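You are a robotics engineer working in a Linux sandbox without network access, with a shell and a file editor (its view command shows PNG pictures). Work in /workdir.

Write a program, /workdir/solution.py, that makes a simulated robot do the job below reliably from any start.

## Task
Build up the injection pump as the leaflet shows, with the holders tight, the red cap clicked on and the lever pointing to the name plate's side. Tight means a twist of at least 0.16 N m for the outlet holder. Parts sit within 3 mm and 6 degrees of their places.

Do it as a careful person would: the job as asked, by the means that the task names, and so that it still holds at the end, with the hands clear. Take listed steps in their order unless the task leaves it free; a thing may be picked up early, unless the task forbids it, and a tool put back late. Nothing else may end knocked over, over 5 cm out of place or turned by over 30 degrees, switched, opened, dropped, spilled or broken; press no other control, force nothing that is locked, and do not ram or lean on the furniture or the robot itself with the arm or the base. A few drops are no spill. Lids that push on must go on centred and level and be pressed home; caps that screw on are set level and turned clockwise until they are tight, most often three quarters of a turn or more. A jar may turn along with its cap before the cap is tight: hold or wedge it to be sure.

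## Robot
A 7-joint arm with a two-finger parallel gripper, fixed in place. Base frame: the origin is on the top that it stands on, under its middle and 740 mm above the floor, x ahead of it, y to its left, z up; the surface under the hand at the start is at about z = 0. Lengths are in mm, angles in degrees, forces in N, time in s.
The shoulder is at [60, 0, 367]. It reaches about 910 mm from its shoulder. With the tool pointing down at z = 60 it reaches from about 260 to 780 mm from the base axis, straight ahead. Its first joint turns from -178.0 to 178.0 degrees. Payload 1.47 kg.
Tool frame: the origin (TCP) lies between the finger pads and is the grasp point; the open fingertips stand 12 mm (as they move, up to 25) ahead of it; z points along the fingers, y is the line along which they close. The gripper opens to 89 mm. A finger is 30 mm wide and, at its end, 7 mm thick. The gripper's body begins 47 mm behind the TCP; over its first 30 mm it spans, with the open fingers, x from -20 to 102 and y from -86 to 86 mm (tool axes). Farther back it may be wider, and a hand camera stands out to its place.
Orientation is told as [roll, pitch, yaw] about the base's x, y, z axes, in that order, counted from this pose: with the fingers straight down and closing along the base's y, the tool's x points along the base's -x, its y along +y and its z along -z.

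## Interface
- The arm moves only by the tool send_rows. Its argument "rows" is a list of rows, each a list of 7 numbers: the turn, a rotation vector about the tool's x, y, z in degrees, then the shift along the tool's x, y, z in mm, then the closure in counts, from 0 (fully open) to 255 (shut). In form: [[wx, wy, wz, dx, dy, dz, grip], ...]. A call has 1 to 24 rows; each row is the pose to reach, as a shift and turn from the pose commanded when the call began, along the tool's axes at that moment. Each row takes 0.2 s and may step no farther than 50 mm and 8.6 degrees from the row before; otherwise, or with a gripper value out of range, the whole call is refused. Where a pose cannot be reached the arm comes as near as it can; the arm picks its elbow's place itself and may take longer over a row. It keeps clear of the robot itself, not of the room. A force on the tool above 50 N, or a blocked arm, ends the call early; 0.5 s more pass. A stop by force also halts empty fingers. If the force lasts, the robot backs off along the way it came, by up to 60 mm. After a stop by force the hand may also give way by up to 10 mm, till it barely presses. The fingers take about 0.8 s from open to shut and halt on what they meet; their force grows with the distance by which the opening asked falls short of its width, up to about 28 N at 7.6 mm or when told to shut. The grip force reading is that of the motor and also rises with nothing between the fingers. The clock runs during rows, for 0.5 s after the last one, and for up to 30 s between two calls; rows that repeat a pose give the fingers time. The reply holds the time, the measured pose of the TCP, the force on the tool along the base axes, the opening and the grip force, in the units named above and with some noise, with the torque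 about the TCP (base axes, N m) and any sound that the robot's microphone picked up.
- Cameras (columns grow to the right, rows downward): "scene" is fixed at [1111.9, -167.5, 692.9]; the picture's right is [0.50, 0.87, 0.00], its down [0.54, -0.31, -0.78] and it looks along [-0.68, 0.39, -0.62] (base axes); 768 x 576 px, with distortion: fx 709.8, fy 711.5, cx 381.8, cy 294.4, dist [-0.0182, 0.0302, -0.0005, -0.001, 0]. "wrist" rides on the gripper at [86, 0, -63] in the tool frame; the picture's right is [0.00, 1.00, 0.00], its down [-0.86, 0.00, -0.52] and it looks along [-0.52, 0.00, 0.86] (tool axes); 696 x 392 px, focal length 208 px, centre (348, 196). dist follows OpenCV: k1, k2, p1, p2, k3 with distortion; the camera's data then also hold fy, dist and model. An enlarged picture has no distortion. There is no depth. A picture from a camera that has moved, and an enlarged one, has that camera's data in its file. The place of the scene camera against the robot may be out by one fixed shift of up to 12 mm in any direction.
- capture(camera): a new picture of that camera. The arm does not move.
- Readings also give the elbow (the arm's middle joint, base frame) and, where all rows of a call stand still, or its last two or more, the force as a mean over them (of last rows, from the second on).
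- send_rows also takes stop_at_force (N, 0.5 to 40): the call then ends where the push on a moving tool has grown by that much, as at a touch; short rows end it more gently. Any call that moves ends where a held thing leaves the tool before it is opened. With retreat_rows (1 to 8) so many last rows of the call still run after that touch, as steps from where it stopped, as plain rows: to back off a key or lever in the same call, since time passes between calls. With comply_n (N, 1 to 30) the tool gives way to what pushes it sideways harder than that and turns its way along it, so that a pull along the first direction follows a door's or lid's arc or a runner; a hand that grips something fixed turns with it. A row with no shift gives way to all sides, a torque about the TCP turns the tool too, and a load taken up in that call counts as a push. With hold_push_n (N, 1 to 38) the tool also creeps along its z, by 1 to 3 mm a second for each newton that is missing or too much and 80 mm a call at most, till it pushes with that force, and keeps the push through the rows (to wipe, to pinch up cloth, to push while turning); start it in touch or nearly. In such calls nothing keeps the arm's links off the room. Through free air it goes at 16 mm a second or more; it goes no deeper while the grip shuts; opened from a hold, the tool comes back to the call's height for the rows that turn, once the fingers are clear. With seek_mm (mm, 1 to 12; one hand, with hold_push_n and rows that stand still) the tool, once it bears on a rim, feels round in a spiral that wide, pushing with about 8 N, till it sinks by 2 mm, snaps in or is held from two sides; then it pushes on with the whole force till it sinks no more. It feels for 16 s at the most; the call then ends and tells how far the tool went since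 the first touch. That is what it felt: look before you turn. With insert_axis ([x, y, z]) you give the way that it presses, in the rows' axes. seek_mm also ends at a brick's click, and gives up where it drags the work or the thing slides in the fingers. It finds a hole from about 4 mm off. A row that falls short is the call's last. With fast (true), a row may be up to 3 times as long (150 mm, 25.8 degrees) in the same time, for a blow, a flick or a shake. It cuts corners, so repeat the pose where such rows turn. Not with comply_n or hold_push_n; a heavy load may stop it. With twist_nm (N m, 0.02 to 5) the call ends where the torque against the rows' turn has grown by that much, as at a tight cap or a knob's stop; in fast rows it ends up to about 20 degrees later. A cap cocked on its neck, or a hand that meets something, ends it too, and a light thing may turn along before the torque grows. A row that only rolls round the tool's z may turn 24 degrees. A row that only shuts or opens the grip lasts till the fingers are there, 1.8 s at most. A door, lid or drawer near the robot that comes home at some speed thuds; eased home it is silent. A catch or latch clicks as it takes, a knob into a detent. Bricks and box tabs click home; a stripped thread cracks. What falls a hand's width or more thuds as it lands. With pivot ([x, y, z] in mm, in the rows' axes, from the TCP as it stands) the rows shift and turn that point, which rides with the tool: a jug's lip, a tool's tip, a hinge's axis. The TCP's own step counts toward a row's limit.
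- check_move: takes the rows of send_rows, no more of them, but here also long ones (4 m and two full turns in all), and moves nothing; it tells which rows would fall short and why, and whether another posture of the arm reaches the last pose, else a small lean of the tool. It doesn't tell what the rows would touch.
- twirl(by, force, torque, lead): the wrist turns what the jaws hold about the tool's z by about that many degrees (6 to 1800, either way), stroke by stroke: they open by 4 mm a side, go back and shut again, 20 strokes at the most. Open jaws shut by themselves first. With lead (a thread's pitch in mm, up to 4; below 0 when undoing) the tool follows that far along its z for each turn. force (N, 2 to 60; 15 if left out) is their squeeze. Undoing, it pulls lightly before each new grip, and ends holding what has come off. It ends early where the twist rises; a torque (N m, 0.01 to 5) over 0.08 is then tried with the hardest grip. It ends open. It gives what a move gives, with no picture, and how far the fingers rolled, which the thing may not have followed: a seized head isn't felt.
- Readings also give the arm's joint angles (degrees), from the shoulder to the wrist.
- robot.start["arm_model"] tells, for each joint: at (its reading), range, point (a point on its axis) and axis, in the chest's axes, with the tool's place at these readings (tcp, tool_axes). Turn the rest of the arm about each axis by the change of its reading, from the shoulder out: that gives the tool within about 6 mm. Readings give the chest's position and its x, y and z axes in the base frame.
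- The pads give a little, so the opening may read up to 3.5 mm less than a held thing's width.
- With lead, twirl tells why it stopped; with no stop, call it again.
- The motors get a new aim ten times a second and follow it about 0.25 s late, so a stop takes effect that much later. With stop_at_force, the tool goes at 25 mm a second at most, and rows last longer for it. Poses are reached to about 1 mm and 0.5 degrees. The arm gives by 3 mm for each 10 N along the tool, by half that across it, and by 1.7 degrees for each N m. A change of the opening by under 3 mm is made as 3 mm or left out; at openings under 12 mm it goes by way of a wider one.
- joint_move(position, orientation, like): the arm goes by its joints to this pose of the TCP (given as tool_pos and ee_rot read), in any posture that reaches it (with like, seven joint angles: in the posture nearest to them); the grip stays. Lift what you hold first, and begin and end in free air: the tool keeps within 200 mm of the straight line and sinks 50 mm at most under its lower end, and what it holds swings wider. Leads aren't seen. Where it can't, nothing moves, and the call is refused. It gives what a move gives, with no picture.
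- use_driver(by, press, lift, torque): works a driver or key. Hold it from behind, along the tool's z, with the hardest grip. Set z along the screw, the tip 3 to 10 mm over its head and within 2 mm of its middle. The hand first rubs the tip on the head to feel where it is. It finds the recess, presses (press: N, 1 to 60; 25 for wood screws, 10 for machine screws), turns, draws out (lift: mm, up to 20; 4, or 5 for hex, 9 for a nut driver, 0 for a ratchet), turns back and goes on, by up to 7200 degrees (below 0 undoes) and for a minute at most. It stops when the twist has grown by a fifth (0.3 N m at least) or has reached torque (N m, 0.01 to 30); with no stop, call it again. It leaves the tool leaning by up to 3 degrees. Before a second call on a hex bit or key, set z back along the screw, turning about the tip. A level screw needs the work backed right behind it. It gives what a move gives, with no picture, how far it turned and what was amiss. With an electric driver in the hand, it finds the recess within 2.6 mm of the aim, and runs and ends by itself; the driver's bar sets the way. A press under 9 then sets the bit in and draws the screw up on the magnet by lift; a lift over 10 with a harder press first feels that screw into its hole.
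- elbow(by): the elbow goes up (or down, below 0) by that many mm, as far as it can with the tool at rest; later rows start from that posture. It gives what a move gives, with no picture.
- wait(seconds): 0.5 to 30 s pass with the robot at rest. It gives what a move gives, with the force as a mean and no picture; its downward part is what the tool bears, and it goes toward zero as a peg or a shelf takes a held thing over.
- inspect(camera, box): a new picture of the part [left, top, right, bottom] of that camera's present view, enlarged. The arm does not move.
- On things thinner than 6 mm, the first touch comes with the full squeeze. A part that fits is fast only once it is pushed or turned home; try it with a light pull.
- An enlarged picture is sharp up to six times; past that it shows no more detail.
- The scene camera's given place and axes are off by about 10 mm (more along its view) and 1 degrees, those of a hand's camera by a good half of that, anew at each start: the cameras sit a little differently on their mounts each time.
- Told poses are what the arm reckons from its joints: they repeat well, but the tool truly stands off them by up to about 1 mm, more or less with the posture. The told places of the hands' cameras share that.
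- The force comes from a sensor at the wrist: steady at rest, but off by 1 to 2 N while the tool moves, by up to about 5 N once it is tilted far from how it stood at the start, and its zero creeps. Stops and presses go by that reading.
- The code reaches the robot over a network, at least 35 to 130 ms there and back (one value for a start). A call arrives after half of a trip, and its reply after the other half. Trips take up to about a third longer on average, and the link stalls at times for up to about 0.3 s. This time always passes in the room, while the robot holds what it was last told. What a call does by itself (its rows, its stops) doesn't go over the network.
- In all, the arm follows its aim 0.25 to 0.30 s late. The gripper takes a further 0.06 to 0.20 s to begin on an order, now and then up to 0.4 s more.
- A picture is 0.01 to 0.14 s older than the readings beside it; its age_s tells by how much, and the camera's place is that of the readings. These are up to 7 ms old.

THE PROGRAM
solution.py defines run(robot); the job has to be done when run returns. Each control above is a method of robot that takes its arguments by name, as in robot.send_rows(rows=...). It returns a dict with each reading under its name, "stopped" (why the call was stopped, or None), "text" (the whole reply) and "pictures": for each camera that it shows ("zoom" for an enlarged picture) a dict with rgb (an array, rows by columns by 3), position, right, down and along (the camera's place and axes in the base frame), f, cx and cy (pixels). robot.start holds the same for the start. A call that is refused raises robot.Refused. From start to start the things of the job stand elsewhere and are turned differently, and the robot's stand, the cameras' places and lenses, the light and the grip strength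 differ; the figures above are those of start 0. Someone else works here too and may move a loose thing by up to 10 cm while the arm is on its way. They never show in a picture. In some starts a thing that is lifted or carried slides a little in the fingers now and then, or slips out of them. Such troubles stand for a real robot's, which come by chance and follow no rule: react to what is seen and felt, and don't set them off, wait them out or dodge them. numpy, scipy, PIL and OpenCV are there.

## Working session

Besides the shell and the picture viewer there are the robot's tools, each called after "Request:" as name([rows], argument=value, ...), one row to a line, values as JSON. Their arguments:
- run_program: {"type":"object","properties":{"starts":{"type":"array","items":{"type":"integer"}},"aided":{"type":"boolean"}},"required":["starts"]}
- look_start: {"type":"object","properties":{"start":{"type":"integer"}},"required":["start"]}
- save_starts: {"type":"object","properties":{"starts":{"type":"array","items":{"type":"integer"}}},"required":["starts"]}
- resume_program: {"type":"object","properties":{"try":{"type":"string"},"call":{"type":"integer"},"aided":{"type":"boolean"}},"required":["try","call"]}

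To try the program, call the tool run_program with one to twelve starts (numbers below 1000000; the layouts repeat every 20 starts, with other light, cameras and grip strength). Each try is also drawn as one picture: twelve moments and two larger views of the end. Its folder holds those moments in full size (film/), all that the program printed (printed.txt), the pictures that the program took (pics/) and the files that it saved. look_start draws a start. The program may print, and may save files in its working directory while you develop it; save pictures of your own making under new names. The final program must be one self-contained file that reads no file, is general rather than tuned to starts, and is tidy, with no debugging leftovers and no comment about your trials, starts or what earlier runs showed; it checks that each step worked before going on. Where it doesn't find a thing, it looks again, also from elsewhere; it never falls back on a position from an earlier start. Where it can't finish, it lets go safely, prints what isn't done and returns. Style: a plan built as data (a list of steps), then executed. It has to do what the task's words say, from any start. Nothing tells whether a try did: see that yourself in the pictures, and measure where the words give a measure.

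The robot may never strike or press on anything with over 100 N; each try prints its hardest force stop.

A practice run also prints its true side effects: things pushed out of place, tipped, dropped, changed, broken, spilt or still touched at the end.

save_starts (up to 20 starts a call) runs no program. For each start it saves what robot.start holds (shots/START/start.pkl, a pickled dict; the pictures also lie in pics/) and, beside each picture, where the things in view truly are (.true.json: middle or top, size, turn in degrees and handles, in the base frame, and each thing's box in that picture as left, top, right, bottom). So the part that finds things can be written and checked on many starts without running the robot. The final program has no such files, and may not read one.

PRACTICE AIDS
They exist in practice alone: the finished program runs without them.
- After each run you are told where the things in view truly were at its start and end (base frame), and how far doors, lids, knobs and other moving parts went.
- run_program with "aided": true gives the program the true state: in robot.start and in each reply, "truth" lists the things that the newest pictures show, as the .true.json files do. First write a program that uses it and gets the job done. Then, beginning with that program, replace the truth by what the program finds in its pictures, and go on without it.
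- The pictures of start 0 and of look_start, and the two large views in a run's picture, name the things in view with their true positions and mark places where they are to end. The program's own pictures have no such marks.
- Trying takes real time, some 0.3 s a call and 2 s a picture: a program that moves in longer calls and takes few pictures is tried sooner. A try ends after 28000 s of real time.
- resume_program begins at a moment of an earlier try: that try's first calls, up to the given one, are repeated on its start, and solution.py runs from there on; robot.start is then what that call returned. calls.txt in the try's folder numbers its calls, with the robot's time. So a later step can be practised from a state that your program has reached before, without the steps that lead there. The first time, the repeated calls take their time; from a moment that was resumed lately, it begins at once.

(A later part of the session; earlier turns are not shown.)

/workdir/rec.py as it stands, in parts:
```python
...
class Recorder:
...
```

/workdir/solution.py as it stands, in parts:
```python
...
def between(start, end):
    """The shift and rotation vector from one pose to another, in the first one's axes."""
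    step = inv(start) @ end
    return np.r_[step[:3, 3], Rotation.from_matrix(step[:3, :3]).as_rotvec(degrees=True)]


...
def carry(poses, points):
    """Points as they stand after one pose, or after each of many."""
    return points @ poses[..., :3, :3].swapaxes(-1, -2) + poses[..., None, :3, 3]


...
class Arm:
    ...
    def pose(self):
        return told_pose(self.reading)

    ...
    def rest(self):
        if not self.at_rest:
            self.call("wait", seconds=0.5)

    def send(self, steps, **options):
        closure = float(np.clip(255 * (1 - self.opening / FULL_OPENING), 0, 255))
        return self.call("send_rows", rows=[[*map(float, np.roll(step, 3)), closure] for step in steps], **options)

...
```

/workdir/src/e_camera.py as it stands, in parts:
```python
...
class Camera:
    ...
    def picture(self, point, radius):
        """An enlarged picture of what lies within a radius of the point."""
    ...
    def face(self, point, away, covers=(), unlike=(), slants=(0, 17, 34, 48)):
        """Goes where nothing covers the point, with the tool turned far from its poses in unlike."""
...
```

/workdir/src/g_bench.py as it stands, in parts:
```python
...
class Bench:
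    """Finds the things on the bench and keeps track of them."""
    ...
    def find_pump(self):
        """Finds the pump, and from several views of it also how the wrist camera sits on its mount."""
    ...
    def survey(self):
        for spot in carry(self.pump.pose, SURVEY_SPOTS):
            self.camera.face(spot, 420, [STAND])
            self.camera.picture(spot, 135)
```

```bash
cd /workdir; cat src/e_camera.py src/g_bench.py; echo ------; cat dev.py; echo ------; cat rec.py; echo -----; cat exp.py; echo -----; cat mock.py
```

```text
# ------------------------------------------------------- the wrist camera

def camera_pose(picture):
    pose = shift(*picture["position"])
    pose[:3, :3] = np.transpose([picture["right"], picture["down"], picture["along"]])
    return pose


class Camera:
    """Takes the wrist camera to where it sees a place well, and takes enlarged pictures."""
    AIM = 14.0  # from the tool's axis to the middle of the view that the fingers leave free

    def __init__(self, arm):
        self.arm = arm
        self.whole = View(arm.reading["pictures"]["wrist"], camera_pose(arm.reading["pictures"]["wrist"]))
        self.mount = self.told_mount = inv(arm.pose) @ self.whole.pose

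    def picture(self, point, radius):
        """An enlarged picture of what lies within a radius of the point."""
        self.arm.rest()
        whole, pose = self.whole, self.arm.pose @ self.mount
        ball = point + radius * unit(grid(*[(-1, 0, 1)] * 3))
        pixels = np.clip(whole.project(carry(whole.pose @ inv(pose), ball)), 0, whole.size)
        half = np.clip((np.ptp(pixels, axis=0) / whole.size).max(), 1 / 6, 1) * whole.size / 2
        centre = np.clip((pixels.min(0) + pixels.max(0)) / 2, half, whole.size - half)
        box = np.r_[centre - half, centre + half].tolist()
        return View(self.arm.robot.inspect(camera="wrist", box=box)["pictures"]["zoom"], pose)

    def viewpoints(self, point, away, slant):
        """Poses of the tool from which the camera sees the point at this slant and distance."""
        back = shift(z=away) @ turn("y", self.AIM) @ FINGERS_DOWN @ shift(*-self.mount[:3, 3])
        return np.array([shift(*point) @ turn("ZYZ", (bearing, slant, spin)) @ back
                         for bearing in (range(0, 360, 45) if slant else [0]) for spin in range(0, 360, 45)])

    def face(self, point, away, covers=(), unlike=(), slants=(0, 17, 34, 48)):
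        """Goes where nothing covers the point, with the tool turned far from its poses in unlike."""
        for slant in slants:
            tools = self.viewpoints(point, away, slant)
            tools = tools[self.arm.room(tools, self.arm.width, self.arm.obstacles()) > 20]
            around = point + 12 * grid((-1, 1), (-1, 1), [0])
            tools = tools[[not hidden(around, eye, covers, 0.8 * away).any() for eye in (tools @ self.mount)[:, :3, 3]]]
            if not len(tools):
                continue
            postures, costs = self.arm.postures_for(tools)
            costs -= [6 * min((norm(between(other, tool)[3:]) for other in unlike), default=0) for tool in tools]
            for best in np.argsort(costs)[:3]:
                if np.isfinite(costs[best]) and self.arm.travel(tools[best], postures[best]):
                    return
        raise Trouble("no place to look from")

    def calibrate(self, tools, seen):
        """Finds the true mount from poses of the tool and the pump's poses before the camera there.

        Gives the pump's pose and how well the sights agree on it.
        """
        marks = np.array([(*DIPSTICK_HOLE, 66), (*PORTS[0], 106), (*PORTS[2], 106), (*NECK, 81), (*SHAFT, 85)], float)
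        first = tools[0] @ self.mount @ seen[0]
        level = shift(*first[:2, 3]) @ turn("z", np.degrees(np.arctan2(first[1, 0], first[0, 0])))
        leeway = np.r_[10, 10, 15, 1, 1, 1, 50, 50, 0.7, 0.1, 0.1, 10]

        def misfit(change):
            errors = carry(np.array(tools) @ self.told_mount @ twist(change[:6]) @ seen - level @ twist(change[6:]), marks)
            return np.r_[errors.ravel(), change / leeway]

        fit = least_squares(misfit, np.zeros(12), loss="soft_l1")
        self.mount = self.told_mount @ twist(fit.x[:6])
        return level @ twist(fit.x[6:]), np.sqrt(np.mean(fit.fun[:-12] ** 2))


def green_spots(scene):
    """Places where the scene camera sees green standing out, the likeliest first."""
    ticks = np.arange(-800, 801, 4.0)
    places = grid(ticks, ticks, [55]).reshape(len(ticks), -1, 3)
    plan = cv2.remap(scene.image, scene.project(places).astype(np.float32), None, cv2.INTER_LINEAR)
    red, green, blue = np.moveaxis(np.log((plan + 8) / (cv2.medianBlur(plan.astype(np.uint8), 75) + 8.0)), -1, 0)
    off_axis = norm(places - scene.onto(scene.centre, places[0, 0]), axis=-1)
    weight = np.clip((np.minimum(green - red, green - blue) - 0.04) / 0.1, 0, 1) * (green < 0) * scene.shows(places)
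    weight *= np.exp(-(off_axis / 600) ** 2) * (abs(norm(places, axis=-1) - 500) < 300)
    for _ in range(3):
        spot = places[np.unravel_index(cv2.GaussianBlur(weight, (0, 0), 15).argmax(), weight.shape)]
        for _ in range(3):
            near = norm(places - spot, axis=-1) < 170
            spot = np.average(places[near], 0, weight[near] + 1e-9)
        weight[near] = 0
        yield spot


# --------------------------------------------- what is where on the bench

UNKNOWN_ROOM = Thing(Shape(Box((-1200, 1200), (-1200, 1200), (0, 270))), np.eye(4))
SURVEY_SPOTS = grid([-170, 15, 200, 385], [-270, -80, 110], [20])[[0, 1, 2, 5, 4, 3, 6, 7, 8, 11, 10, 9]]


def spun(shape, pose, degrees):
    return about_middle(shape, pose, [turn("z", value) for value in degrees])


class Bench:
    """Finds the things on the bench and keeps track of them."""

    def __init__(self, robot):
        self.arm = Arm(robot, self.obstacles)
        self.camera = Camera(self.arm)
        self.scenery = [UNKNOWN_ROOM]
        self.pump = None

    def obstacles(self):
        return [STAND, *self.scenery]

    def spot_pump(self):
        """The pump's rough pose."""
        picture = self.arm.robot.capture(camera="scene")["pictures"]["scene"]
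        for spot in green_spots(View(picture, camera_pose(picture))):
            self.camera.face(spot, 340)
            view, pose = self.camera.picture(spot, 260), shift(*spot[:2])
            for spins, reach in ((range(0, 360, 5), 110), (range(-9, 10, 3), 30), (range(-4, 5, 2), 12)):
                score, pose = search(view, PUMP, spun(PUMP, pose, spins), reach, 3.0)
            print("rough", spot, score, pose[:2, 3])
            if score > 0.35:
                return pose
        raise Trouble("the pump is nowhere to be seen")

    def sight_pump(self, pose, rough):
        """The share of the pump's edges that were found from here, and its pose as it appears."""
        if rough:
            view = self.camera.picture(Thing(PUMP, pose).middle, 170)
            poses = [moved(turned, rise * UP) for turned in spun(PUMP, pose, range(-2, 3)) for rise in range(-18, 19, 6)]
            _, pose = search(view, PUMP, poses, 35, 1.6)
            _, pose = refine([view], PUMP, pose, (5, 5, 5, 0.4, 0.4, 1), reaches=(2.5, 2, 1.5))
        places = carry(pose, np.array([(-85, 0, 88), (29, 0, 102), (128, 0, 78)], float))
        views = [self.camera.picture(place, 44) for place in places]
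        return max((refine(views, PUMP, search(views[1], PUMP, [moved(pose, rise * UP)], 4, 0.5)[1], (3, 3, 5, 1, 1, 1))
                    for rise in (-3, 0, 3)), key=lambda fit: fit[0])

    def find_pump(self):
        """Finds the pump, and from several views of it also how the wrist camera sits on its mount."""
        pose, sights, tried = self.spot_pump(), [], []
        for slant in (0, 0, 30, 30, 30, 0, 15, 30, 15, 0):
            self.camera.face(carry(pose, np.array([(8.0, 0, 85)]))[0], 300 + 2 * slant, unlike=tried, slants=(slant, 15))
            tried.append(self.arm.pose)
            share, seen = self.sight_pump(pose, rough=len(sights) < 2)
            print("sight", share, between(pose, seen))
            if share > 0.6:
                sights.append((share, self.arm.pose, inv(self.arm.pose @ self.camera.mount) @ seen))
                pose, disagreement = self.camera.calibrate(*list(zip(*sights))[1:])
                if disagreement > 0.45:
                    sights.pop(np.argmin([sight[0] for sight in sights]))
                elif len(sights) == 5:
                    print("disagreement", disagreement)
                    self.pump = Thing(PUMP, pose)
                    return
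        raise Trouble("the pump could not be measured")

    def survey(self):
        for spot in carry(self.pump.pose, SURVEY_SPOTS):
            self.camera.face(spot, 420, [STAND])
            self.camera.picture(spot, 135)
------
import pickle,time,json,glob,os,sys
for f in sorted(glob.glob('/workdir/src/[a-y]_*.py')): exec(compile(open(f).read(),f,'exec'))
np.set_printoptions(precision=2,suppress=True,linewidth=190)
def campose(p): T=shift(*p['position']);T[:3,:3]=np.array([p['right'],p['down'],p['along']]).T;return T
def overlay(view,things,exact=False,k=1,im=None):
    im=cv2.resize(view.image[...,::-1].clip(0,255).astype(np.uint8),None,fx=k,fy=k,interpolation=cv2.INTER_CUBIC) if im is None else im
    for t in things:
        _,px,_=view.outline(t.shape,t.pose,max(1.2,4/k/view.scale(t.middle)),exact)
        for u in px:
            if abs(u).max()<5000: cv2.circle(im,tuple(np.round(((u+.5)*k-.5)*16).astype(int).tolist()),10,(0,255,0),-1,cv2.LINE_AA,4)
    return im
def sheet(ims,cols,out='/workdir/my/a.png',k=1):
    h=max(i.shape[0] for i in ims);w=max(i.shape[1] for i in ims)
    ims=[np.pad(i,((0,h-i.shape[0]),(0,w-i.shape[1]),(0,0))) for i in ims]
    while len(ims)%cols: ims.append(0*ims[0])
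    cv2.imwrite(out,cv2.resize(np.vstack([np.hstack(ims[i:i+cols]) for i in range(0,len(ims),cols)]),None,fx=k,fy=k,interpolation=cv2.INTER_AREA))
MOUNT0=np.eye(4);MOUNT0[:3,:3]=np.array([[0,1,0],[-.8556,0,-.5176],[-.5176,0,.8556]]).T;MOUNT0[:3,3]=86,0,-63
def oldview(f):
    p=pickle.load(open(f,'rb'));return View(p,told_pose(p)@MOUNT0@twist([3.269,0.784,8.275,-0.181,0.322,0.099]))
def truth(i):
    T=json.load(open('/workdir/shots/%d/pics/000_scene.true.json'%(i%20)))['things']
    for t in json.load(open('/workdir/shots/%d/pics/000_wrist.true.json'%(i%20)))['things']:
        if not any(u['name']==t['name'] and norm(np.subtract(u['centre'],t['centre']))<3 for u in T): T.append(t)
    return T
def trueblock(i):
    T=truth(i);V=[t for t in T if 'valve' in t['name']];c=np.mean([t['centre'] for t in V],0);assert len(V)==3
    return shift(*c[:2])@turn('z',V[0]['yaw'])@shift(0,-25)
def record(run):
    f=open(glob.glob('/workdir/runs/%s*/record.pkl'%run)[0],'rb');out=[]
    while True:
        try: out.append(pickle.load(f))
        except EOFError: break
    for n,k,r in out:
        if isinstance(r,dict):
            for p in r['pictures'].values(): p['png']=p.pop('rgb')
    return out
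def unpack(r): return dict(r,pictures={c:dict(p,rgb=cv2.imdecode(p['png'],1)) for c,p in r['pictures'].items()})
class End(BaseException): pass
class Replay:
    class Refused(Exception): pass
    def __init__(s,run,stop=10**9): s.rec=record(run); s.start=unpack(s.rec[0][2]); s.n=0; s.stop=stop
    def __getattr__(s,name):
        def f(**k):
            s.n+=1
            if s.n>=min(len(s.rec),s.stop): raise End()
            n,_,r=s.rec[s.n]
            if n!=name: raise End('diverged at %d: %s for %s'%(s.n,name,n))
            if isinstance(r,str): raise s.Refused(r)
            return unpack(r)
        return f
def pictures(run,mount=None):
    rec=record(run);s=rec[0][2];mount=inv(told_pose(s))@campose(s['pictures']['wrist']) if mount is None else mount;last=s;out=[]
    for i,(n,k,r) in enumerate(rec):
        if isinstance(r,dict) and 'tool_pos' in r: last=r
        if n=='inspect': v=View(unpack(r)['pictures']['zoom'],told_pose(last)@mount);v.call=i;v.tool=told_pose(last);v.width=last['grip_width'];out.append(v)
    return out
------

import pickle as _pk, time as _tm
class Recorder:
    def __init__(s,robot):
        s.r=robot; s.start=robot.start; s.Refused=robot.Refused; s.f=open('record.pkl','wb'); s.n=0; s.put('start',{},robot.start)
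    def put(s,name,k,r):
        if isinstance(r,dict):
            r=dict(r); r['pictures']={c:dict(p,rgb=cv2.imencode('.png',p['rgb'])[1]) for c,p in (r.get('pictures') or {}).items()}
        _pk.dump((name,k,r),s.f); s.f.flush()
    def __getattr__(s,name):
        def f(**k):
            s.n+=1
            try: r=getattr(s.r,name)(**k)
            except s.Refused as e: s.put(name,k,str(e)); raise
            s.put(name,k,r); return r
        return f
np.set_printoptions(precision=2,suppress=True,linewidth=170)
-----
def run(robot):
    t=_tm.time();b=Bench(Recorder(robot));m=b.camera.mount.copy();b.find_pump();print(between(m,b.camera.mount),b.pump.pose[:3,3]);_pk.dump((b.camera.mount,b.pump.pose),open('calib.pkl','wb'));b.survey()
    p=carry(b.pump.pose,np.array([[20.,200,120]]))[0];b.camera.face(p,400);b.camera.picture(p,400);print(_tm.time()-t)
-----
"""Kinematic stand-in for the robot, for offline planner tests."""
class Mock:
    class Refused(Exception): pass
    def __init__(s,start):
        s.start=start; s.k=Kinematics(start); s.q=np.array(start['joint angles'],float); s.T=told_pose(start); s.w=88.8; s.block=0; s.t=0; s.n=0
    def reply(s,**k):
        s.n+=1
        return dict(stopped=None,text='',time=s.t,tool_pos=s.T[:3,3].tolist(),ee_rot=Rotation.from_matrix((s.T@FINGERS_DOWN)[:3,:3]).as_euler('xyz',degrees=True).tolist(),contact_force=[0,0,0],torque=[0,0,0],grip_width=s.w,grasp_force=0,**{'joint angles':s.q.tolist()},**k)
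    def wait(s,seconds): s.t+=seconds+.5; return s.reply()
    def joint_move(s,position,orientation,like):
        s.t+=1+abs(s.q-like).max()/60; s.T=shift(*position)@turn('xyz',orientation)@FINGERS_DOWN; s.q=np.array(like); return s.reply()
    def send_rows(s,rows,**k):
        s.t+=.2*len(rows)+.5; s.T=s.T@twist(np.roll(rows[-1][:6],3)); s.w=max(s.block,88.9*(1-rows[-1][6]/255))
        q,u=s.k.solve(s.T[None],s.q[None],12); s.q=q[0]; return s.reply()
    def twirl(s,**k): r=s.reply(); r['stopped']='x'; return r
```

```bash
cd /workdir; cat exp_head.py | head -80; ls runs; cat t15.py
```

```text
import pickle
from PIL import Image
np.set_printoptions(precision=1,suppress=True,linewidth=170)
def brief(r): return '%s t%.0f p%s F%s T%s w%.1f g%.0f %s'%(r['stopped'],r['time'],r['tool_pos'],r['contact_force'],r['torque'],r['grip_width'],r['grasp_force'],[l for l in r['text'].split('\n') if not l.split(':')[0] in ('time','tool_pos','ee_rot','contact_force','torque','grip_width','grasp_force','joint angles','elbow','chest position','chest axes',"joints allow a turn about the tool's z of",'mean force')])
PUMP0=shift(340.4,325)
OBS=[STAND,Thing(Shape(Box((-130,154),(-57,57),(0,6)),Box((-87,87),(-35,35),(0,94)),Box((92,150),(-41,41),(0,66)),Box((-146,-90),(-24,24),(0,66)),cylinder(13.5,94,106,(0,0)),cylinder(13.5,94,106,(-58,0)),cylinder(17,94,174,(58,0)),Box((225,375),(-120,70),(0,70))),PUMP0),
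     Thing(Shape(Box((-210,210),(0,100),(0,300))),shift(357,500)@turn('x',-25))]
MOUNT=np.eye(4);MOUNT[:3,:3]=np.array([[0,1,0],[-.8556,0,-.5176],[-.5176,0,.8556]]).T;MOUNT[:3,3]=86,0,-63
def snap(a,name,P,half,cam='wrist'):
    if cam=='wrist':
        q=carry(inv(a.pose@MOUNT),np.array([P],float))[0];f=208;c=np.array([348,196]);W,H=696,392
    else:
        s=S0['pictures']['scene'];q=np.array([s['right'],s['down'],s['along']])@(np.array(P)-s['position']);f=s['f'];c=np.array([s['cx'],s['cy']]);W,H=768,576
    u=q[:2]/q[2]*f+c;h=half*f/q[2]
    r=a.robot.inspect(camera=cam,box=[float(x) for x in(max(0,u[0]-h*W/H),max(0,u[1]-h),min(W,u[0]+h*W/H),min(H,u[1]+h))])
    p=dict(r['pictures']['zoom']);p.update(tool_pos=a.reading['tool_pos'],ee_rot=a.reading['ee_rot'],grip_width=a.reading['grip_width'])
    pickle.dump(p,open(name+'.pkl','wb'));Image.fromarray(p['rgb']).save(name+'.png')
S0=pickle.load(open('/workdir/shots/0/start.pkl','rb'))
def mk(robot):
    class R: start=S0
    a=Arm(R,lambda:OBS);a.robot=robot;a.rest();a.opening=a.reading['grip_width'];return a
def goto(a,T,then):
    T=np.array(T).reshape(-1,4,4);q,c=a.postures_for(T,[moved(T,-then*UP)]);i=c.argmin();assert np.isfinite(c[i])
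    a.travel(T[i],q[i]);print('goto',q[i],a.posture,between(a.pose,T[i]));return i
def pick(a,T,w,name):
    a.grip(w+10);T=np.array(T).reshape(-1,4,4);i=goto(a,moved(T,60*UP),60);T=T[i]
    a.line(moved(T,8*UP));a.trim(T);a.grip(0);print(name,'grip',brief(a.reading));G=a.pose;a.line(moved(T,80*UP));print('lift',brief(a.reading));return G
002_start3
003_start0
004_start0
005_start0
006_start0
007_start0
008_start0
009_start0
010_start0
011_start0
012_start0
013_start20
013_start23
014_start0
014_start22
014_start23
014_start5
from dev import *
run=sys.argv[1]
m,P=pickle.load(open('runs/%s/calib.pkl'%run,'rb'));V=pictures(run,m)[-13:]
sheet([v.image[...,::-1].astype(np.uint8) for v in V],3,k=.9);print([round(v.scale(v.onto(v.size/2,np.zeros(3))),2) for v in V])
```

View /workdir/start0/pics/000_scene.png

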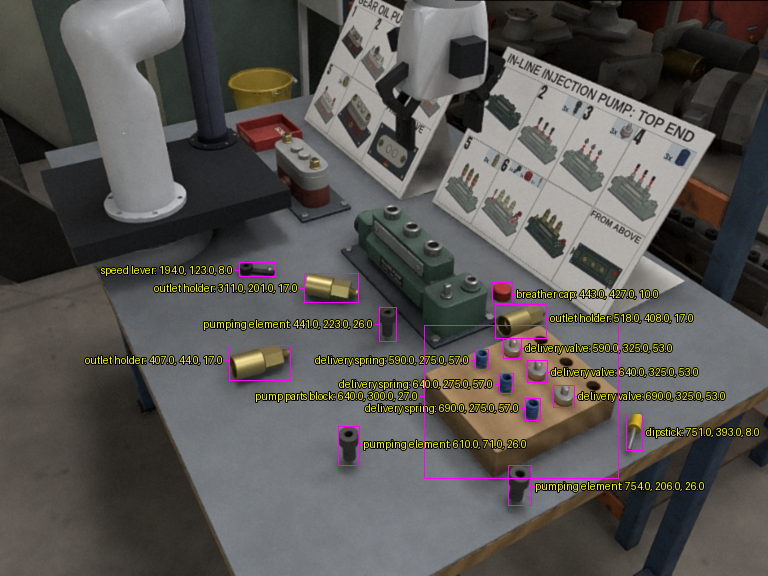

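View /workdir/my/a.png

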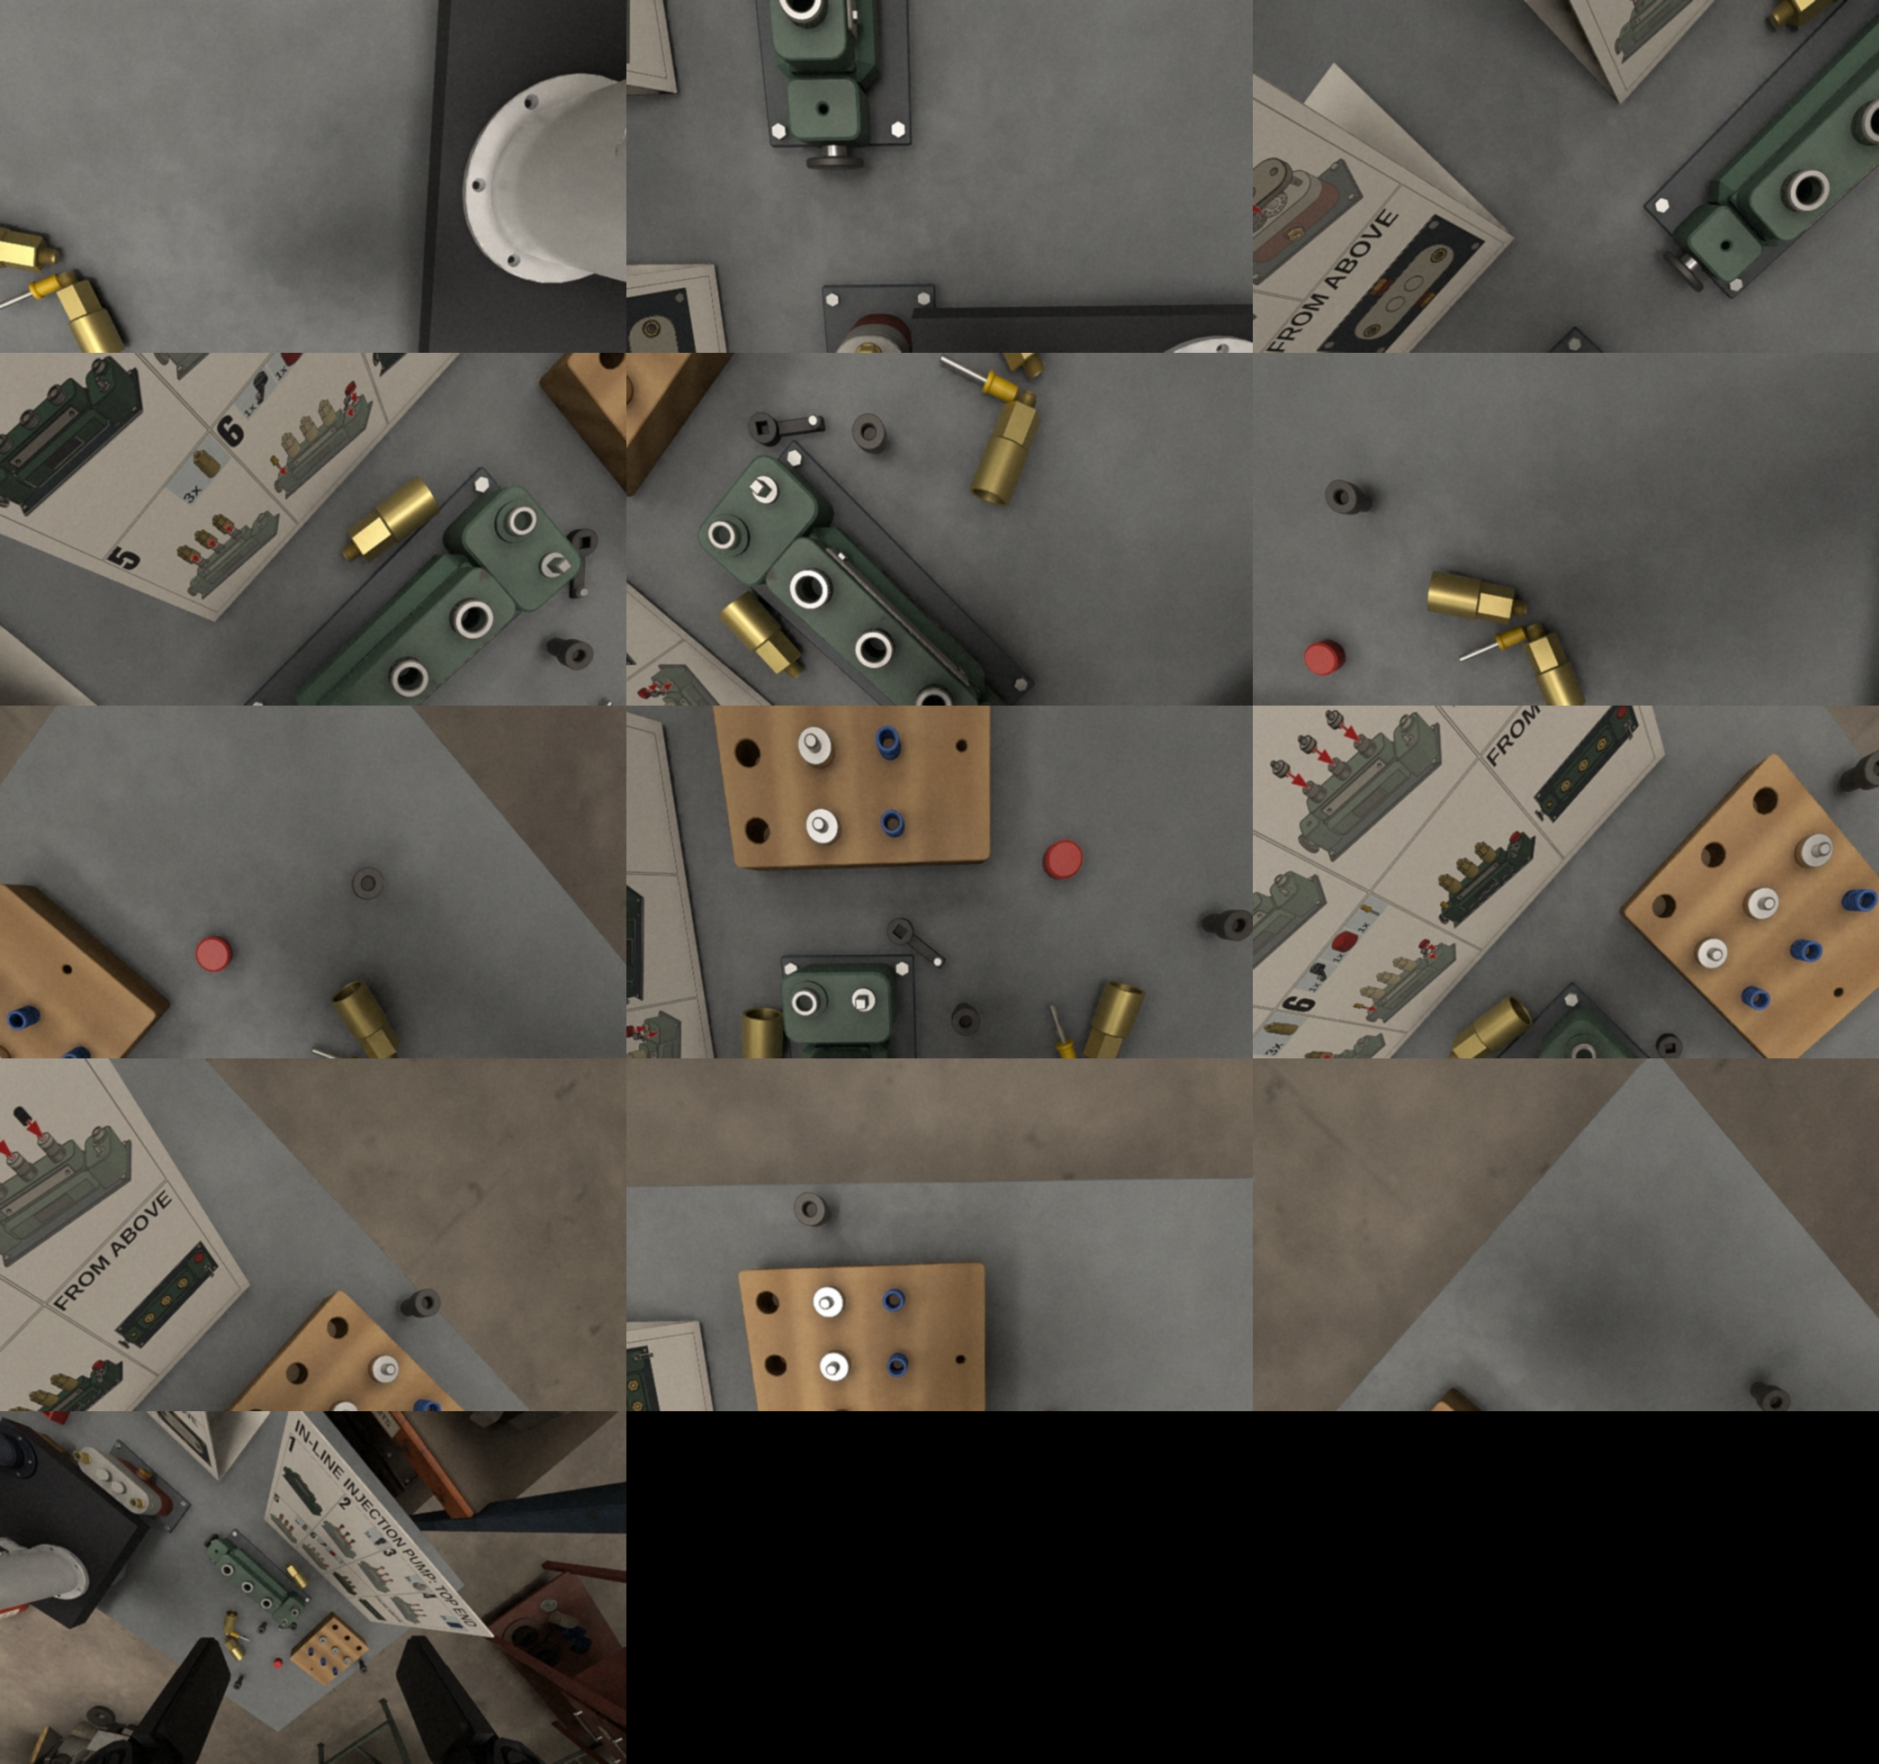

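```bash
cd /workdir; python - <<'E'
s=open('src/e_camera.py').read()
s=s.replace('''    def face(self, point, away, covers=(), unlike=(), slants=(0, 17, 34, 48)):
        """Goes where nothing covers the point, with the tool turned far from its poses in unlike."""''','''    def face(self, point, away, covers=(), unlike=(), slants=(0, 17, 34, 48), side=np.zeros(3)):
        """Goes where nothing covers the point, to one side of it, with the tool turned far from its poses in unlike."""''')
s=s.replace('''            for best in np.argsort(costs)[:3]:
                if np.isfinite(costs[best]) and self.arm.travel''','''            costs -= 3 * ((tools @ self.mount)[:, :3, 3] - point) @ side
            for best in np.argsort(costs)[:3]:
                if np.isfinite(costs[best]) and self.arm.travel''')
open('src/e_camera.py','w').write(s)
s=open('src/g_bench.py').read()
s=s.replace('''            print("rough", spot, score, pose[:2, 3])\n''','').replace('''print("sight", share, between(pose, seen))''','''print("%.2f" % share, end=" ")''').replace('''                    print("disagreement", disagreement)\n''','')
open('src/g_bench.py','w').write(s)
E
cat > exp.py <<'E'
def run(robot):
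    t=_tm.time();b=Bench(Recorder(robot));m=b.camera.mount.copy();b.find_pump();_pk.dump((b.camera.mount,b.pump.pose),open('calib.pkl','wb'));b.survey()
    p=carry(b.pump.pose,np.array([[20.,250,133]]))[0];b.camera.face(p,520,slants=(38,25),side=-b.pump.pose[:3,1]);b.camera.picture(p,330)
    a=b.arm;b.camera.face(b.pump.middle,340);a.rest();out=[]
    for step in [(0,0,0),(.5,0,0),(0,0,0),(.5,0,0),(0,-.7,0),(0,0,1),(-1.5,1,0),(0,0,10),(.3,.3,0),(0,0,0),(0,0,-10),(0,0,0)]:
        T=a.pose;a.send([np.r_[step,0,0,0]]*2);out.append(np.r_[step,between(T,a.pose)])
    np.save('small.npy',out)
E
cat src/[a-y]_*.py rec.py exp.py > solution.py
```

```text
(no output)
```

Request:
run_program(starts=[22,41,44,46,47,48])

```text
start 22: the program ran to its end; ended at 93 s after 86 calls; force stops 0; side effects: none; picture: runs/015_start22/film.png
truly, at the start (base frame, mm): pumping element middle [639.0, 413.0, 26.0], turned -31.0 degrees; delivery valve middle [620.0, 318.0, 53.0], turned -3.0 degrees; delivery spring middle [618.0, 268.0, 57.0], turned -3.0 degrees; pumping element middle [616.0, 89.0, 26.0], turned -78.0 degrees; delivery valve middle [670.0, 316.0, 53.0], turned -3.0 degrees; delivery spring middle [668.0, 266.0, 57.0], turned -3.0 degrees; pumping element middle [442.0, 433.0, 26.0], turned 47.0 degrees; delivery valve middle [720.0, 313.0, 53.0], turned -3.0 degrees; delivery spring middle [718.0, 263.0, 57.0], turned -3.0 degrees; dipstick middle [763.0, 271.0, 8.0], turned -21.0 degrees; speed lever middle [337.0, 209.0, 8.0], turned -156.0 degrees; outlet holder middle [449.0, 131.0, 17.0], turned -142.0 degrees; outlet holder middle [508.0, 140.0, 17.0], turned 40.0 degrees; outlet holder middle [725.0, 114.0, 17.0], turned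 169.0 degrees; breather cap middle [552.0, 229.0, 10.0], turned -147.0 degrees
truly, at the end (base frame, mm): pumping element middle [639.0, 413.0, 26.0], turned -31.0 degrees; delivery valve middle [620.0, 318.0, 53.0], turned -3.0 degrees; delivery spring middle [618.0, 268.0, 57.0], turned -3.0 degrees; pumping element middle [616.0, 89.0, 26.0], turned -78.0 degrees; delivery valve middle [670.0, 316.0, 53.0], turned -3.0 degrees; delivery spring middle [668.0, 266.0, 57.0], turned -3.0 degrees; pumping element middle [442.0, 433.0, 26.0], turned 47.0 degrees; delivery valve middle [720.0, 313.0, 53.0], turned -3.0 degrees; delivery spring middle [718.0, 263.0, 57.0], turned -3.0 degrees; dipstick middle [763.0, 271.0, 8.0], turned -21.0 degrees; speed lever middle [337.0, 209.0, 8.0], turned -156.0 degrees; outlet holder middle [449.0, 131.0, 17.0], turned -142.0 degrees; outlet holder middle [508.0, 140.0, 17.0], turned 40.0 degrees; outlet holder middle [725.0, 114.0, 17.0], turned 169.0 degrees; breather cap middle [552.0, 229.0, 10.0], turned -147.0 degrees; leaflet middle [445.0, 576.0, 133.0], turned 4.0 degrees
0.82 0.88 0.72 0.75 0.72

start 41: the program ran to its end; ended at 119 s after 111 calls; force stops 0; side effects: none; picture: runs/015_start41/film.png
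truly, at the start (base frame, mm): pumping element middle [567.0, 46.0, 26.0], turned -119.0 degrees; delivery valve middle [604.0, 289.0, 53.0], turned -4.0 degrees; delivery spring middle [600.0, 239.0, 57.0], turned -4.0 degrees; pumping element middle [495.0, 215.0, 26.0], turned 74.0 degrees; delivery valve middle [653.0, 285.0, 53.0], turned -4.0 degrees; delivery spring middle [649.0, 235.0, 57.0], turned -4.0 degrees; pumping element middle [554.0, 398.0, 26.0], turned 161.0 degrees; delivery valve middle [703.0, 281.0, 53.0], turned -4.0 degrees; delivery spring middle [699.0, 232.0, 57.0], turned -4.0 degrees; dipstick middle [675.0, 451.0, 8.0], turned 131.0 degrees; speed lever middle [733.0, 446.0, 8.0], turned 155.0 degrees; outlet holder middle [218.0, 184.0, 17.0], turned -173.0 degrees; outlet holder middle [327.0, 199.0, 17.0], turned 24.0 degrees; outlet holder middle [445.0, 131.0, 17.0], turned -3.0 degrees; breather cap middle [506.0, 406.0, 10.0], turned -91.0 degrees; pump nut middle [55.0, 300.0, 90.0], turned 0.0 degrees
truly, at the end (base frame, mm): pumping element middle [567.0, 46.0, 26.0], turned -119.0 degrees; delivery valve middle [604.0, 289.0, 53.0], turned -4.0 degrees; delivery spring middle [600.0, 239.0, 57.0], turned -4.0 degrees; pumping element middle [495.0, 215.0, 26.0], turned 74.0 degrees; delivery valve middle [653.0, 285.0, 53.0], turned -4.0 degrees; delivery spring middle [649.0, 235.0, 57.0], turned -4.0 degrees; pumping element middle [554.0, 398.0, 26.0], turned 161.0 degrees; delivery valve middle [703.0, 281.0, 53.0], turned -4.0 degrees; delivery spring middle [699.0, 232.0, 57.0], turned -4.0 degrees; dipstick middle [675.0, 451.0, 8.0], turned 131.0 degrees; speed lever middle [733.0, 446.0, 8.0], turned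 155.0 degrees; outlet holder middle [218.0, 184.0, 17.0], turned -173.0 degrees; outlet holder middle [327.0, 199.0, 17.0], turned 24.0 degrees; outlet holder middle [445.0, 131.0, 17.0], turned -3.0 degrees; breather cap middle [506.0, 406.0, 10.0], turned -91.0 degrees; leaflet middle [404.0, 557.0, 133.0], turned -5.0 degrees
0.81 0.38 0.25 0.30 0.25 0.80 0.78 0.72 0.78

start 44: the program ran to its end; ended at 88 s after 85 calls; force stops 0; side effects: none; picture: runs/015_start44/film.png
truly, at the start (base frame, mm): pumping element middle [457.0, 211.0, 26.0], turned -25.0 degrees; delivery valve middle [590.0, 325.0, 53.0], turned 0.0 degrees; delivery spring middle [590.0, 275.0, 57.0], turned 0.0 degrees; pumping element middle [637.0, 517.0, 26.0], turned -137.0 degrees; delivery valve middle [640.0, 325.0, 53.0], turned 0.0 degrees; delivery spring middle [640.0, 275.0, 57.0], turned 0.0 degrees; pumping element middle [639.0, 101.0, 26.0], turned 64.0 degrees; delivery valve middle [690.0, 325.0, 53.0], turned 0.0 degrees; delivery spring middle [690.0, 275.0, 57.0], turned 0.0 degrees; dipstick middle [747.0, 237.0, 8.0], turned -174.0 degrees; speed lever middle [553.0, 139.0, 8.0], turned 144.0 degrees; outlet holder middle [384.0, 191.0, 17.0], turned 79.0 degrees; outlet holder middle [259.0, 196.0, 17.0], turned 164.0 degrees; outlet holder middle [412.0, 404.0, 17.0], turned 171.0 degrees; breather cap middle [399.0, 109.0, 10.0], turned 46.0 degrees; pump nut middle [55.0, 300.0, 90.0], turned 0.0 degrees
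truly, at the end (base frame, mm): pumping element middle [457.0, 211.0, 26.0], turned -25.0 degrees; delivery valve middle [590.0, 325.0, 53.0], turned 0.0 degrees; delivery spring middle [590.0, 275.0, 57.0], turned 0.0 degrees; pumping element middle [637.0, 517.0, 26.0], turned -137.0 degrees; delivery valve middle [640.0, 325.0, 53.0], turned 0.0 degrees; delivery spring middle [640.0, 275.0, 57.0], turned 0.0 degrees; pumping element middle [639.0, 101.0, 26.0], turned 64.0 degrees; delivery valve middle [690.0, 325.0, 53.0], turned 0.0 degrees; delivery spring middle [690.0, 275.0, 57.0], turned 0.0 degrees; dipstick middle [747.0, 237.0, 8.0], turned -174.0 degrees; speed lever middle [553.0, 139.0, 8.0], turned 144.0 degrees; outlet holder middle [384.0, 191.0, 17.0], turned 79.0 degrees; outlet holder middle [259.0, 196.0, 17.0], turned 164.0 degrees; outlet holder middle [412.0, 404.0, 17.0], turned 171.0 degrees; breather cap middle [399.0, 109.0, 10.0], turned 46.0 degrees; leaflet middle [375.0, 570.0, 133.0], turned 1.0 degrees
0.81 0.81 0.72 0.74 0.74

start 46: the program ran to its end; ended at 98 s after 98 calls; force stops 0; side effects: none; picture: runs/015_start46/film.png
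truly, at the start (base frame, mm): pumping element middle [642.0, -51.0, 26.0], turned 165.0 degrees; delivery valve middle [601.0, -173.0, 53.0], turned -47.0 degrees; delivery spring middle [564.0, -206.0, 57.0], turned -47.0 degrees; pumping element middle [471.0, -206.0, 26.0], turned 109.0 degrees; delivery valve middle [635.0, -209.0, 53.0], turned -47.0 degrees; delivery spring middle [598.0, -243.0, 57.0], turned -47.0 degrees; pumping element middle [796.0, -109.0, 26.0], turned 49.0 degrees; delivery valve middle [669.0, -246.0, 53.0], turned -47.0 degrees; delivery spring middle [632.0, -280.0, 57.0], turned -47.0 degrees; dipstick middle [563.0, -91.0, 8.0], turned 139.0 degrees; speed lever middle [305.0, -11.0, 8.0], turned -17.0 degrees; outlet holder middle [321.0, -245.0, 17.0], turned -153.0 degrees; outlet holder middle [439.0, -328.0, 17.0], turned -180.0 degrees; outlet holder middle [415.0, -88.0, 17.0], turned -170.0 degrees; breather cap middle [354.0, -45.0, 10.0], turned -121.0 degrees; pump nut middle [216.0, 209.0, 90.0], turned -45.0 degrees
truly, at the end (base frame, mm): pumping element middle [642.0, -51.0, 26.0], turned 165.0 degrees; delivery valve middle [601.0, -173.0, 53.0], turned -47.0 degrees; delivery spring middle [564.0, -206.0, 57.0], turned -47.0 degrees; pumping element middle [471.0, -206.0, 26.0], turned 109.0 degrees; delivery valve middle [635.0, -209.0, 53.0], turned -47.0 degrees; delivery spring middle [598.0, -243.0, 57.0], turned -47.0 degrees; pumping element middle [796.0, -109.0, 26.0], turned 49.0 degrees; delivery valve middle [669.0, -246.0, 53.0], turned -47.0 degrees; delivery spring middle [632.0, -280.0, 57.0], turned -47.0 degrees; dipstick middle [563.0, -91.0, 8.0], turned 139.0 degrees; speed lever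 middle [305.0, -11.0, 8.0], turned -17.0 degrees; outlet holder middle [321.0, -245.0, 17.0], turned -153.0 degrees; outlet holder middle [439.0, -328.0, 17.0], turned -180.0 degrees; outlet holder middle [415.0, -88.0, 17.0], turned -170.0 degrees; breather cap middle [354.0, -45.0, 10.0], turned -121.0 degrees; leaflet middle [616.0, 173.0, 133.0], turned -43.0 degrees
0.75 0.44 0.17 0.70 0.68 0.68 0.67

start 47: the program ran to its end; ended at 96 s after 86 calls; force stops 0; side effects: none; picture: runs/015_start47/film.png
truly, at the start (base frame, mm): pumping element middle [658.0, 111.0, 26.0], turned -56.0 degrees; delivery valve middle [640.0, 325.0, 53.0], turned 0.0 degrees; delivery spring middle [640.0, 275.0, 57.0], turned 0.0 degrees; pumping element middle [637.0, 171.0, 26.0], turned -105.0 degrees; delivery valve middle [690.0, 325.0, 53.0], turned 0.0 degrees; delivery spring middle [690.0, 275.0, 57.0], turned 0.0 degrees; pumping element middle [736.0, 483.0, 26.0], turned 174.0 degrees; delivery valve middle [740.0, 325.0, 53.0], turned 0.0 degrees; delivery spring middle [740.0, 275.0, 57.0], turned 0.0 degrees; dipstick middle [420.0, 218.0, 8.0], turned -89.0 degrees; speed lever middle [535.0, 85.0, 8.0], turned -149.0 degrees; outlet holder middle [285.0, 230.0, 17.0], turned -38.0 degrees; outlet holder middle [282.0, 135.0, 17.0], turned 32.0 degrees; outlet holder middle [384.0, 142.0, 17.0], turned -111.0 degrees; breather cap middle [493.0, 214.0, 10.0], turned -18.0 degrees; pump nut middle [105.0, 300.0, 90.0], turned 0.0 degrees
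truly, at the end (base frame, mm): pumping element middle [658.0, 111.0, 26.0], turned -56.0 degrees; delivery valve middle [640.0, 325.0, 53.0], turned 0.0 degrees; delivery spring middle [640.0, 275.0, 57.0], turned 0.0 degrees; pumping element middle [637.0, 171.0, 26.0], turned -105.0 degrees; delivery valve middle [690.0, 325.0, 53.0], turned 0.0 degrees; delivery spring middle [690.0, 275.0, 57.0], turned 0.0 degrees; pumping element middle [736.0, 483.0, 26.0], turned 174.0 degrees; delivery valve middle [740.0, 325.0, 53.0], turned 0.0 degrees; delivery spring middle [740.0, 275.0, 57.0], turned 0.0 degrees; dipstick middle [420.0, 218.0, 8.0], turned -89.0 degrees; speed lever middle [535.0, 85.0, 8.0], turned -149.0 degrees; outlet holder middle [285.0, 230.0, 17.0], turned -38.0 degrees; outlet holder middle [282.0, 135.0, 17.0], turned 32.0 degrees; outlet holder middle [384.0, 142.0, 17.0], turned -111.0 degrees; breather cap middle [493.0, 214.0, 10.0], turned -18.0 degrees; leaflet middle [449.0, 527.0, 133.0], turned 1.0 degrees
0.74 0.76 0.65 0.70 0.62

start 48: the program ran to its end; ended at 99 s after 87 calls; force stops 0; side effects: none; picture: runs/015_start48/film.png
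truly, at the start (base frame, mm): pumping element middle [531.0, 327.0, 26.0], turned 155.0 degrees; delivery valve middle [590.0, 275.0, 53.0], turned 0.0 degrees; delivery spring middle [590.0, 225.0, 57.0], turned 0.0 degrees; pumping element middle [727.0, 390.0, 26.0], turned 35.0 degrees; delivery valve middle [640.0, 275.0, 53.0], turned 0.0 degrees; delivery spring middle [640.0, 225.0, 57.0], turned 0.0 degrees; pumping element middle [719.0, 85.0, 26.0], turned -130.0 degrees; delivery valve middle [690.0, 275.0, 53.0], turned 0.0 degrees; delivery spring middle [690.0, 225.0, 57.0], turned 0.0 degrees; dipstick middle [576.0, 151.0, 40.0], turned 54.0 degrees; speed lever middle [521.0, 121.0, 8.0], turned 9.0 degrees; outlet holder middle [396.0, 156.0, 17.0], turned -17.0 degrees; outlet holder middle [298.0, 193.0, 17.0], turned -110.0 degrees; outlet holder middle [403.0, 12.0, 17.0], turned -135.0 degrees; breather cap middle [332.0, 78.0, 10.0], turned 101.0 degrees; pump parts block middle [640.0, 250.0, 27.0], turned 0.0 degrees
truly, at the end (base frame, mm): pumping element middle [531.0, 327.0, 26.0], turned 155.0 degrees; delivery valve middle [590.0, 275.0, 53.0], turned 0.0 degrees; delivery spring middle [590.0, 225.0, 57.0], turned 0.0 degrees; pumping element middle [727.0, 390.0, 26.0], turned 35.0 degrees; delivery valve middle [640.0, 275.0, 53.0], turned 0.0 degrees; delivery spring middle [640.0, 225.0, 57.0], turned 0.0 degrees; pumping element middle [719.0, 85.0, 26.0], turned -130.0 degrees; delivery valve middle [690.0, 275.0, 53.0], turned 0.0 degrees; delivery spring middle [690.0, 225.0, 57.0], turned 0.0 degrees; dipstick middle [576.0, 151.0, 40.0], turned 54.0 degrees; speed lever middle [521.0, 121.0, 8.0], turned 9.0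 degrees; outlet holder middle [396.0, 156.0, 17.0], turned -17.0 degrees; outlet holder middle [298.0, 193.0, 17.0], turned -110.0 degrees; outlet holder middle [403.0, 12.0, 17.0], turned -135.0 degrees; breather cap middle [332.0, 78.0, 10.0], turned 101.0 degrees; leaflet middle [384.0, 475.0, 133.0], turned 1.0 degrees
0.79 0.86 0.64 0.72 0.70
```

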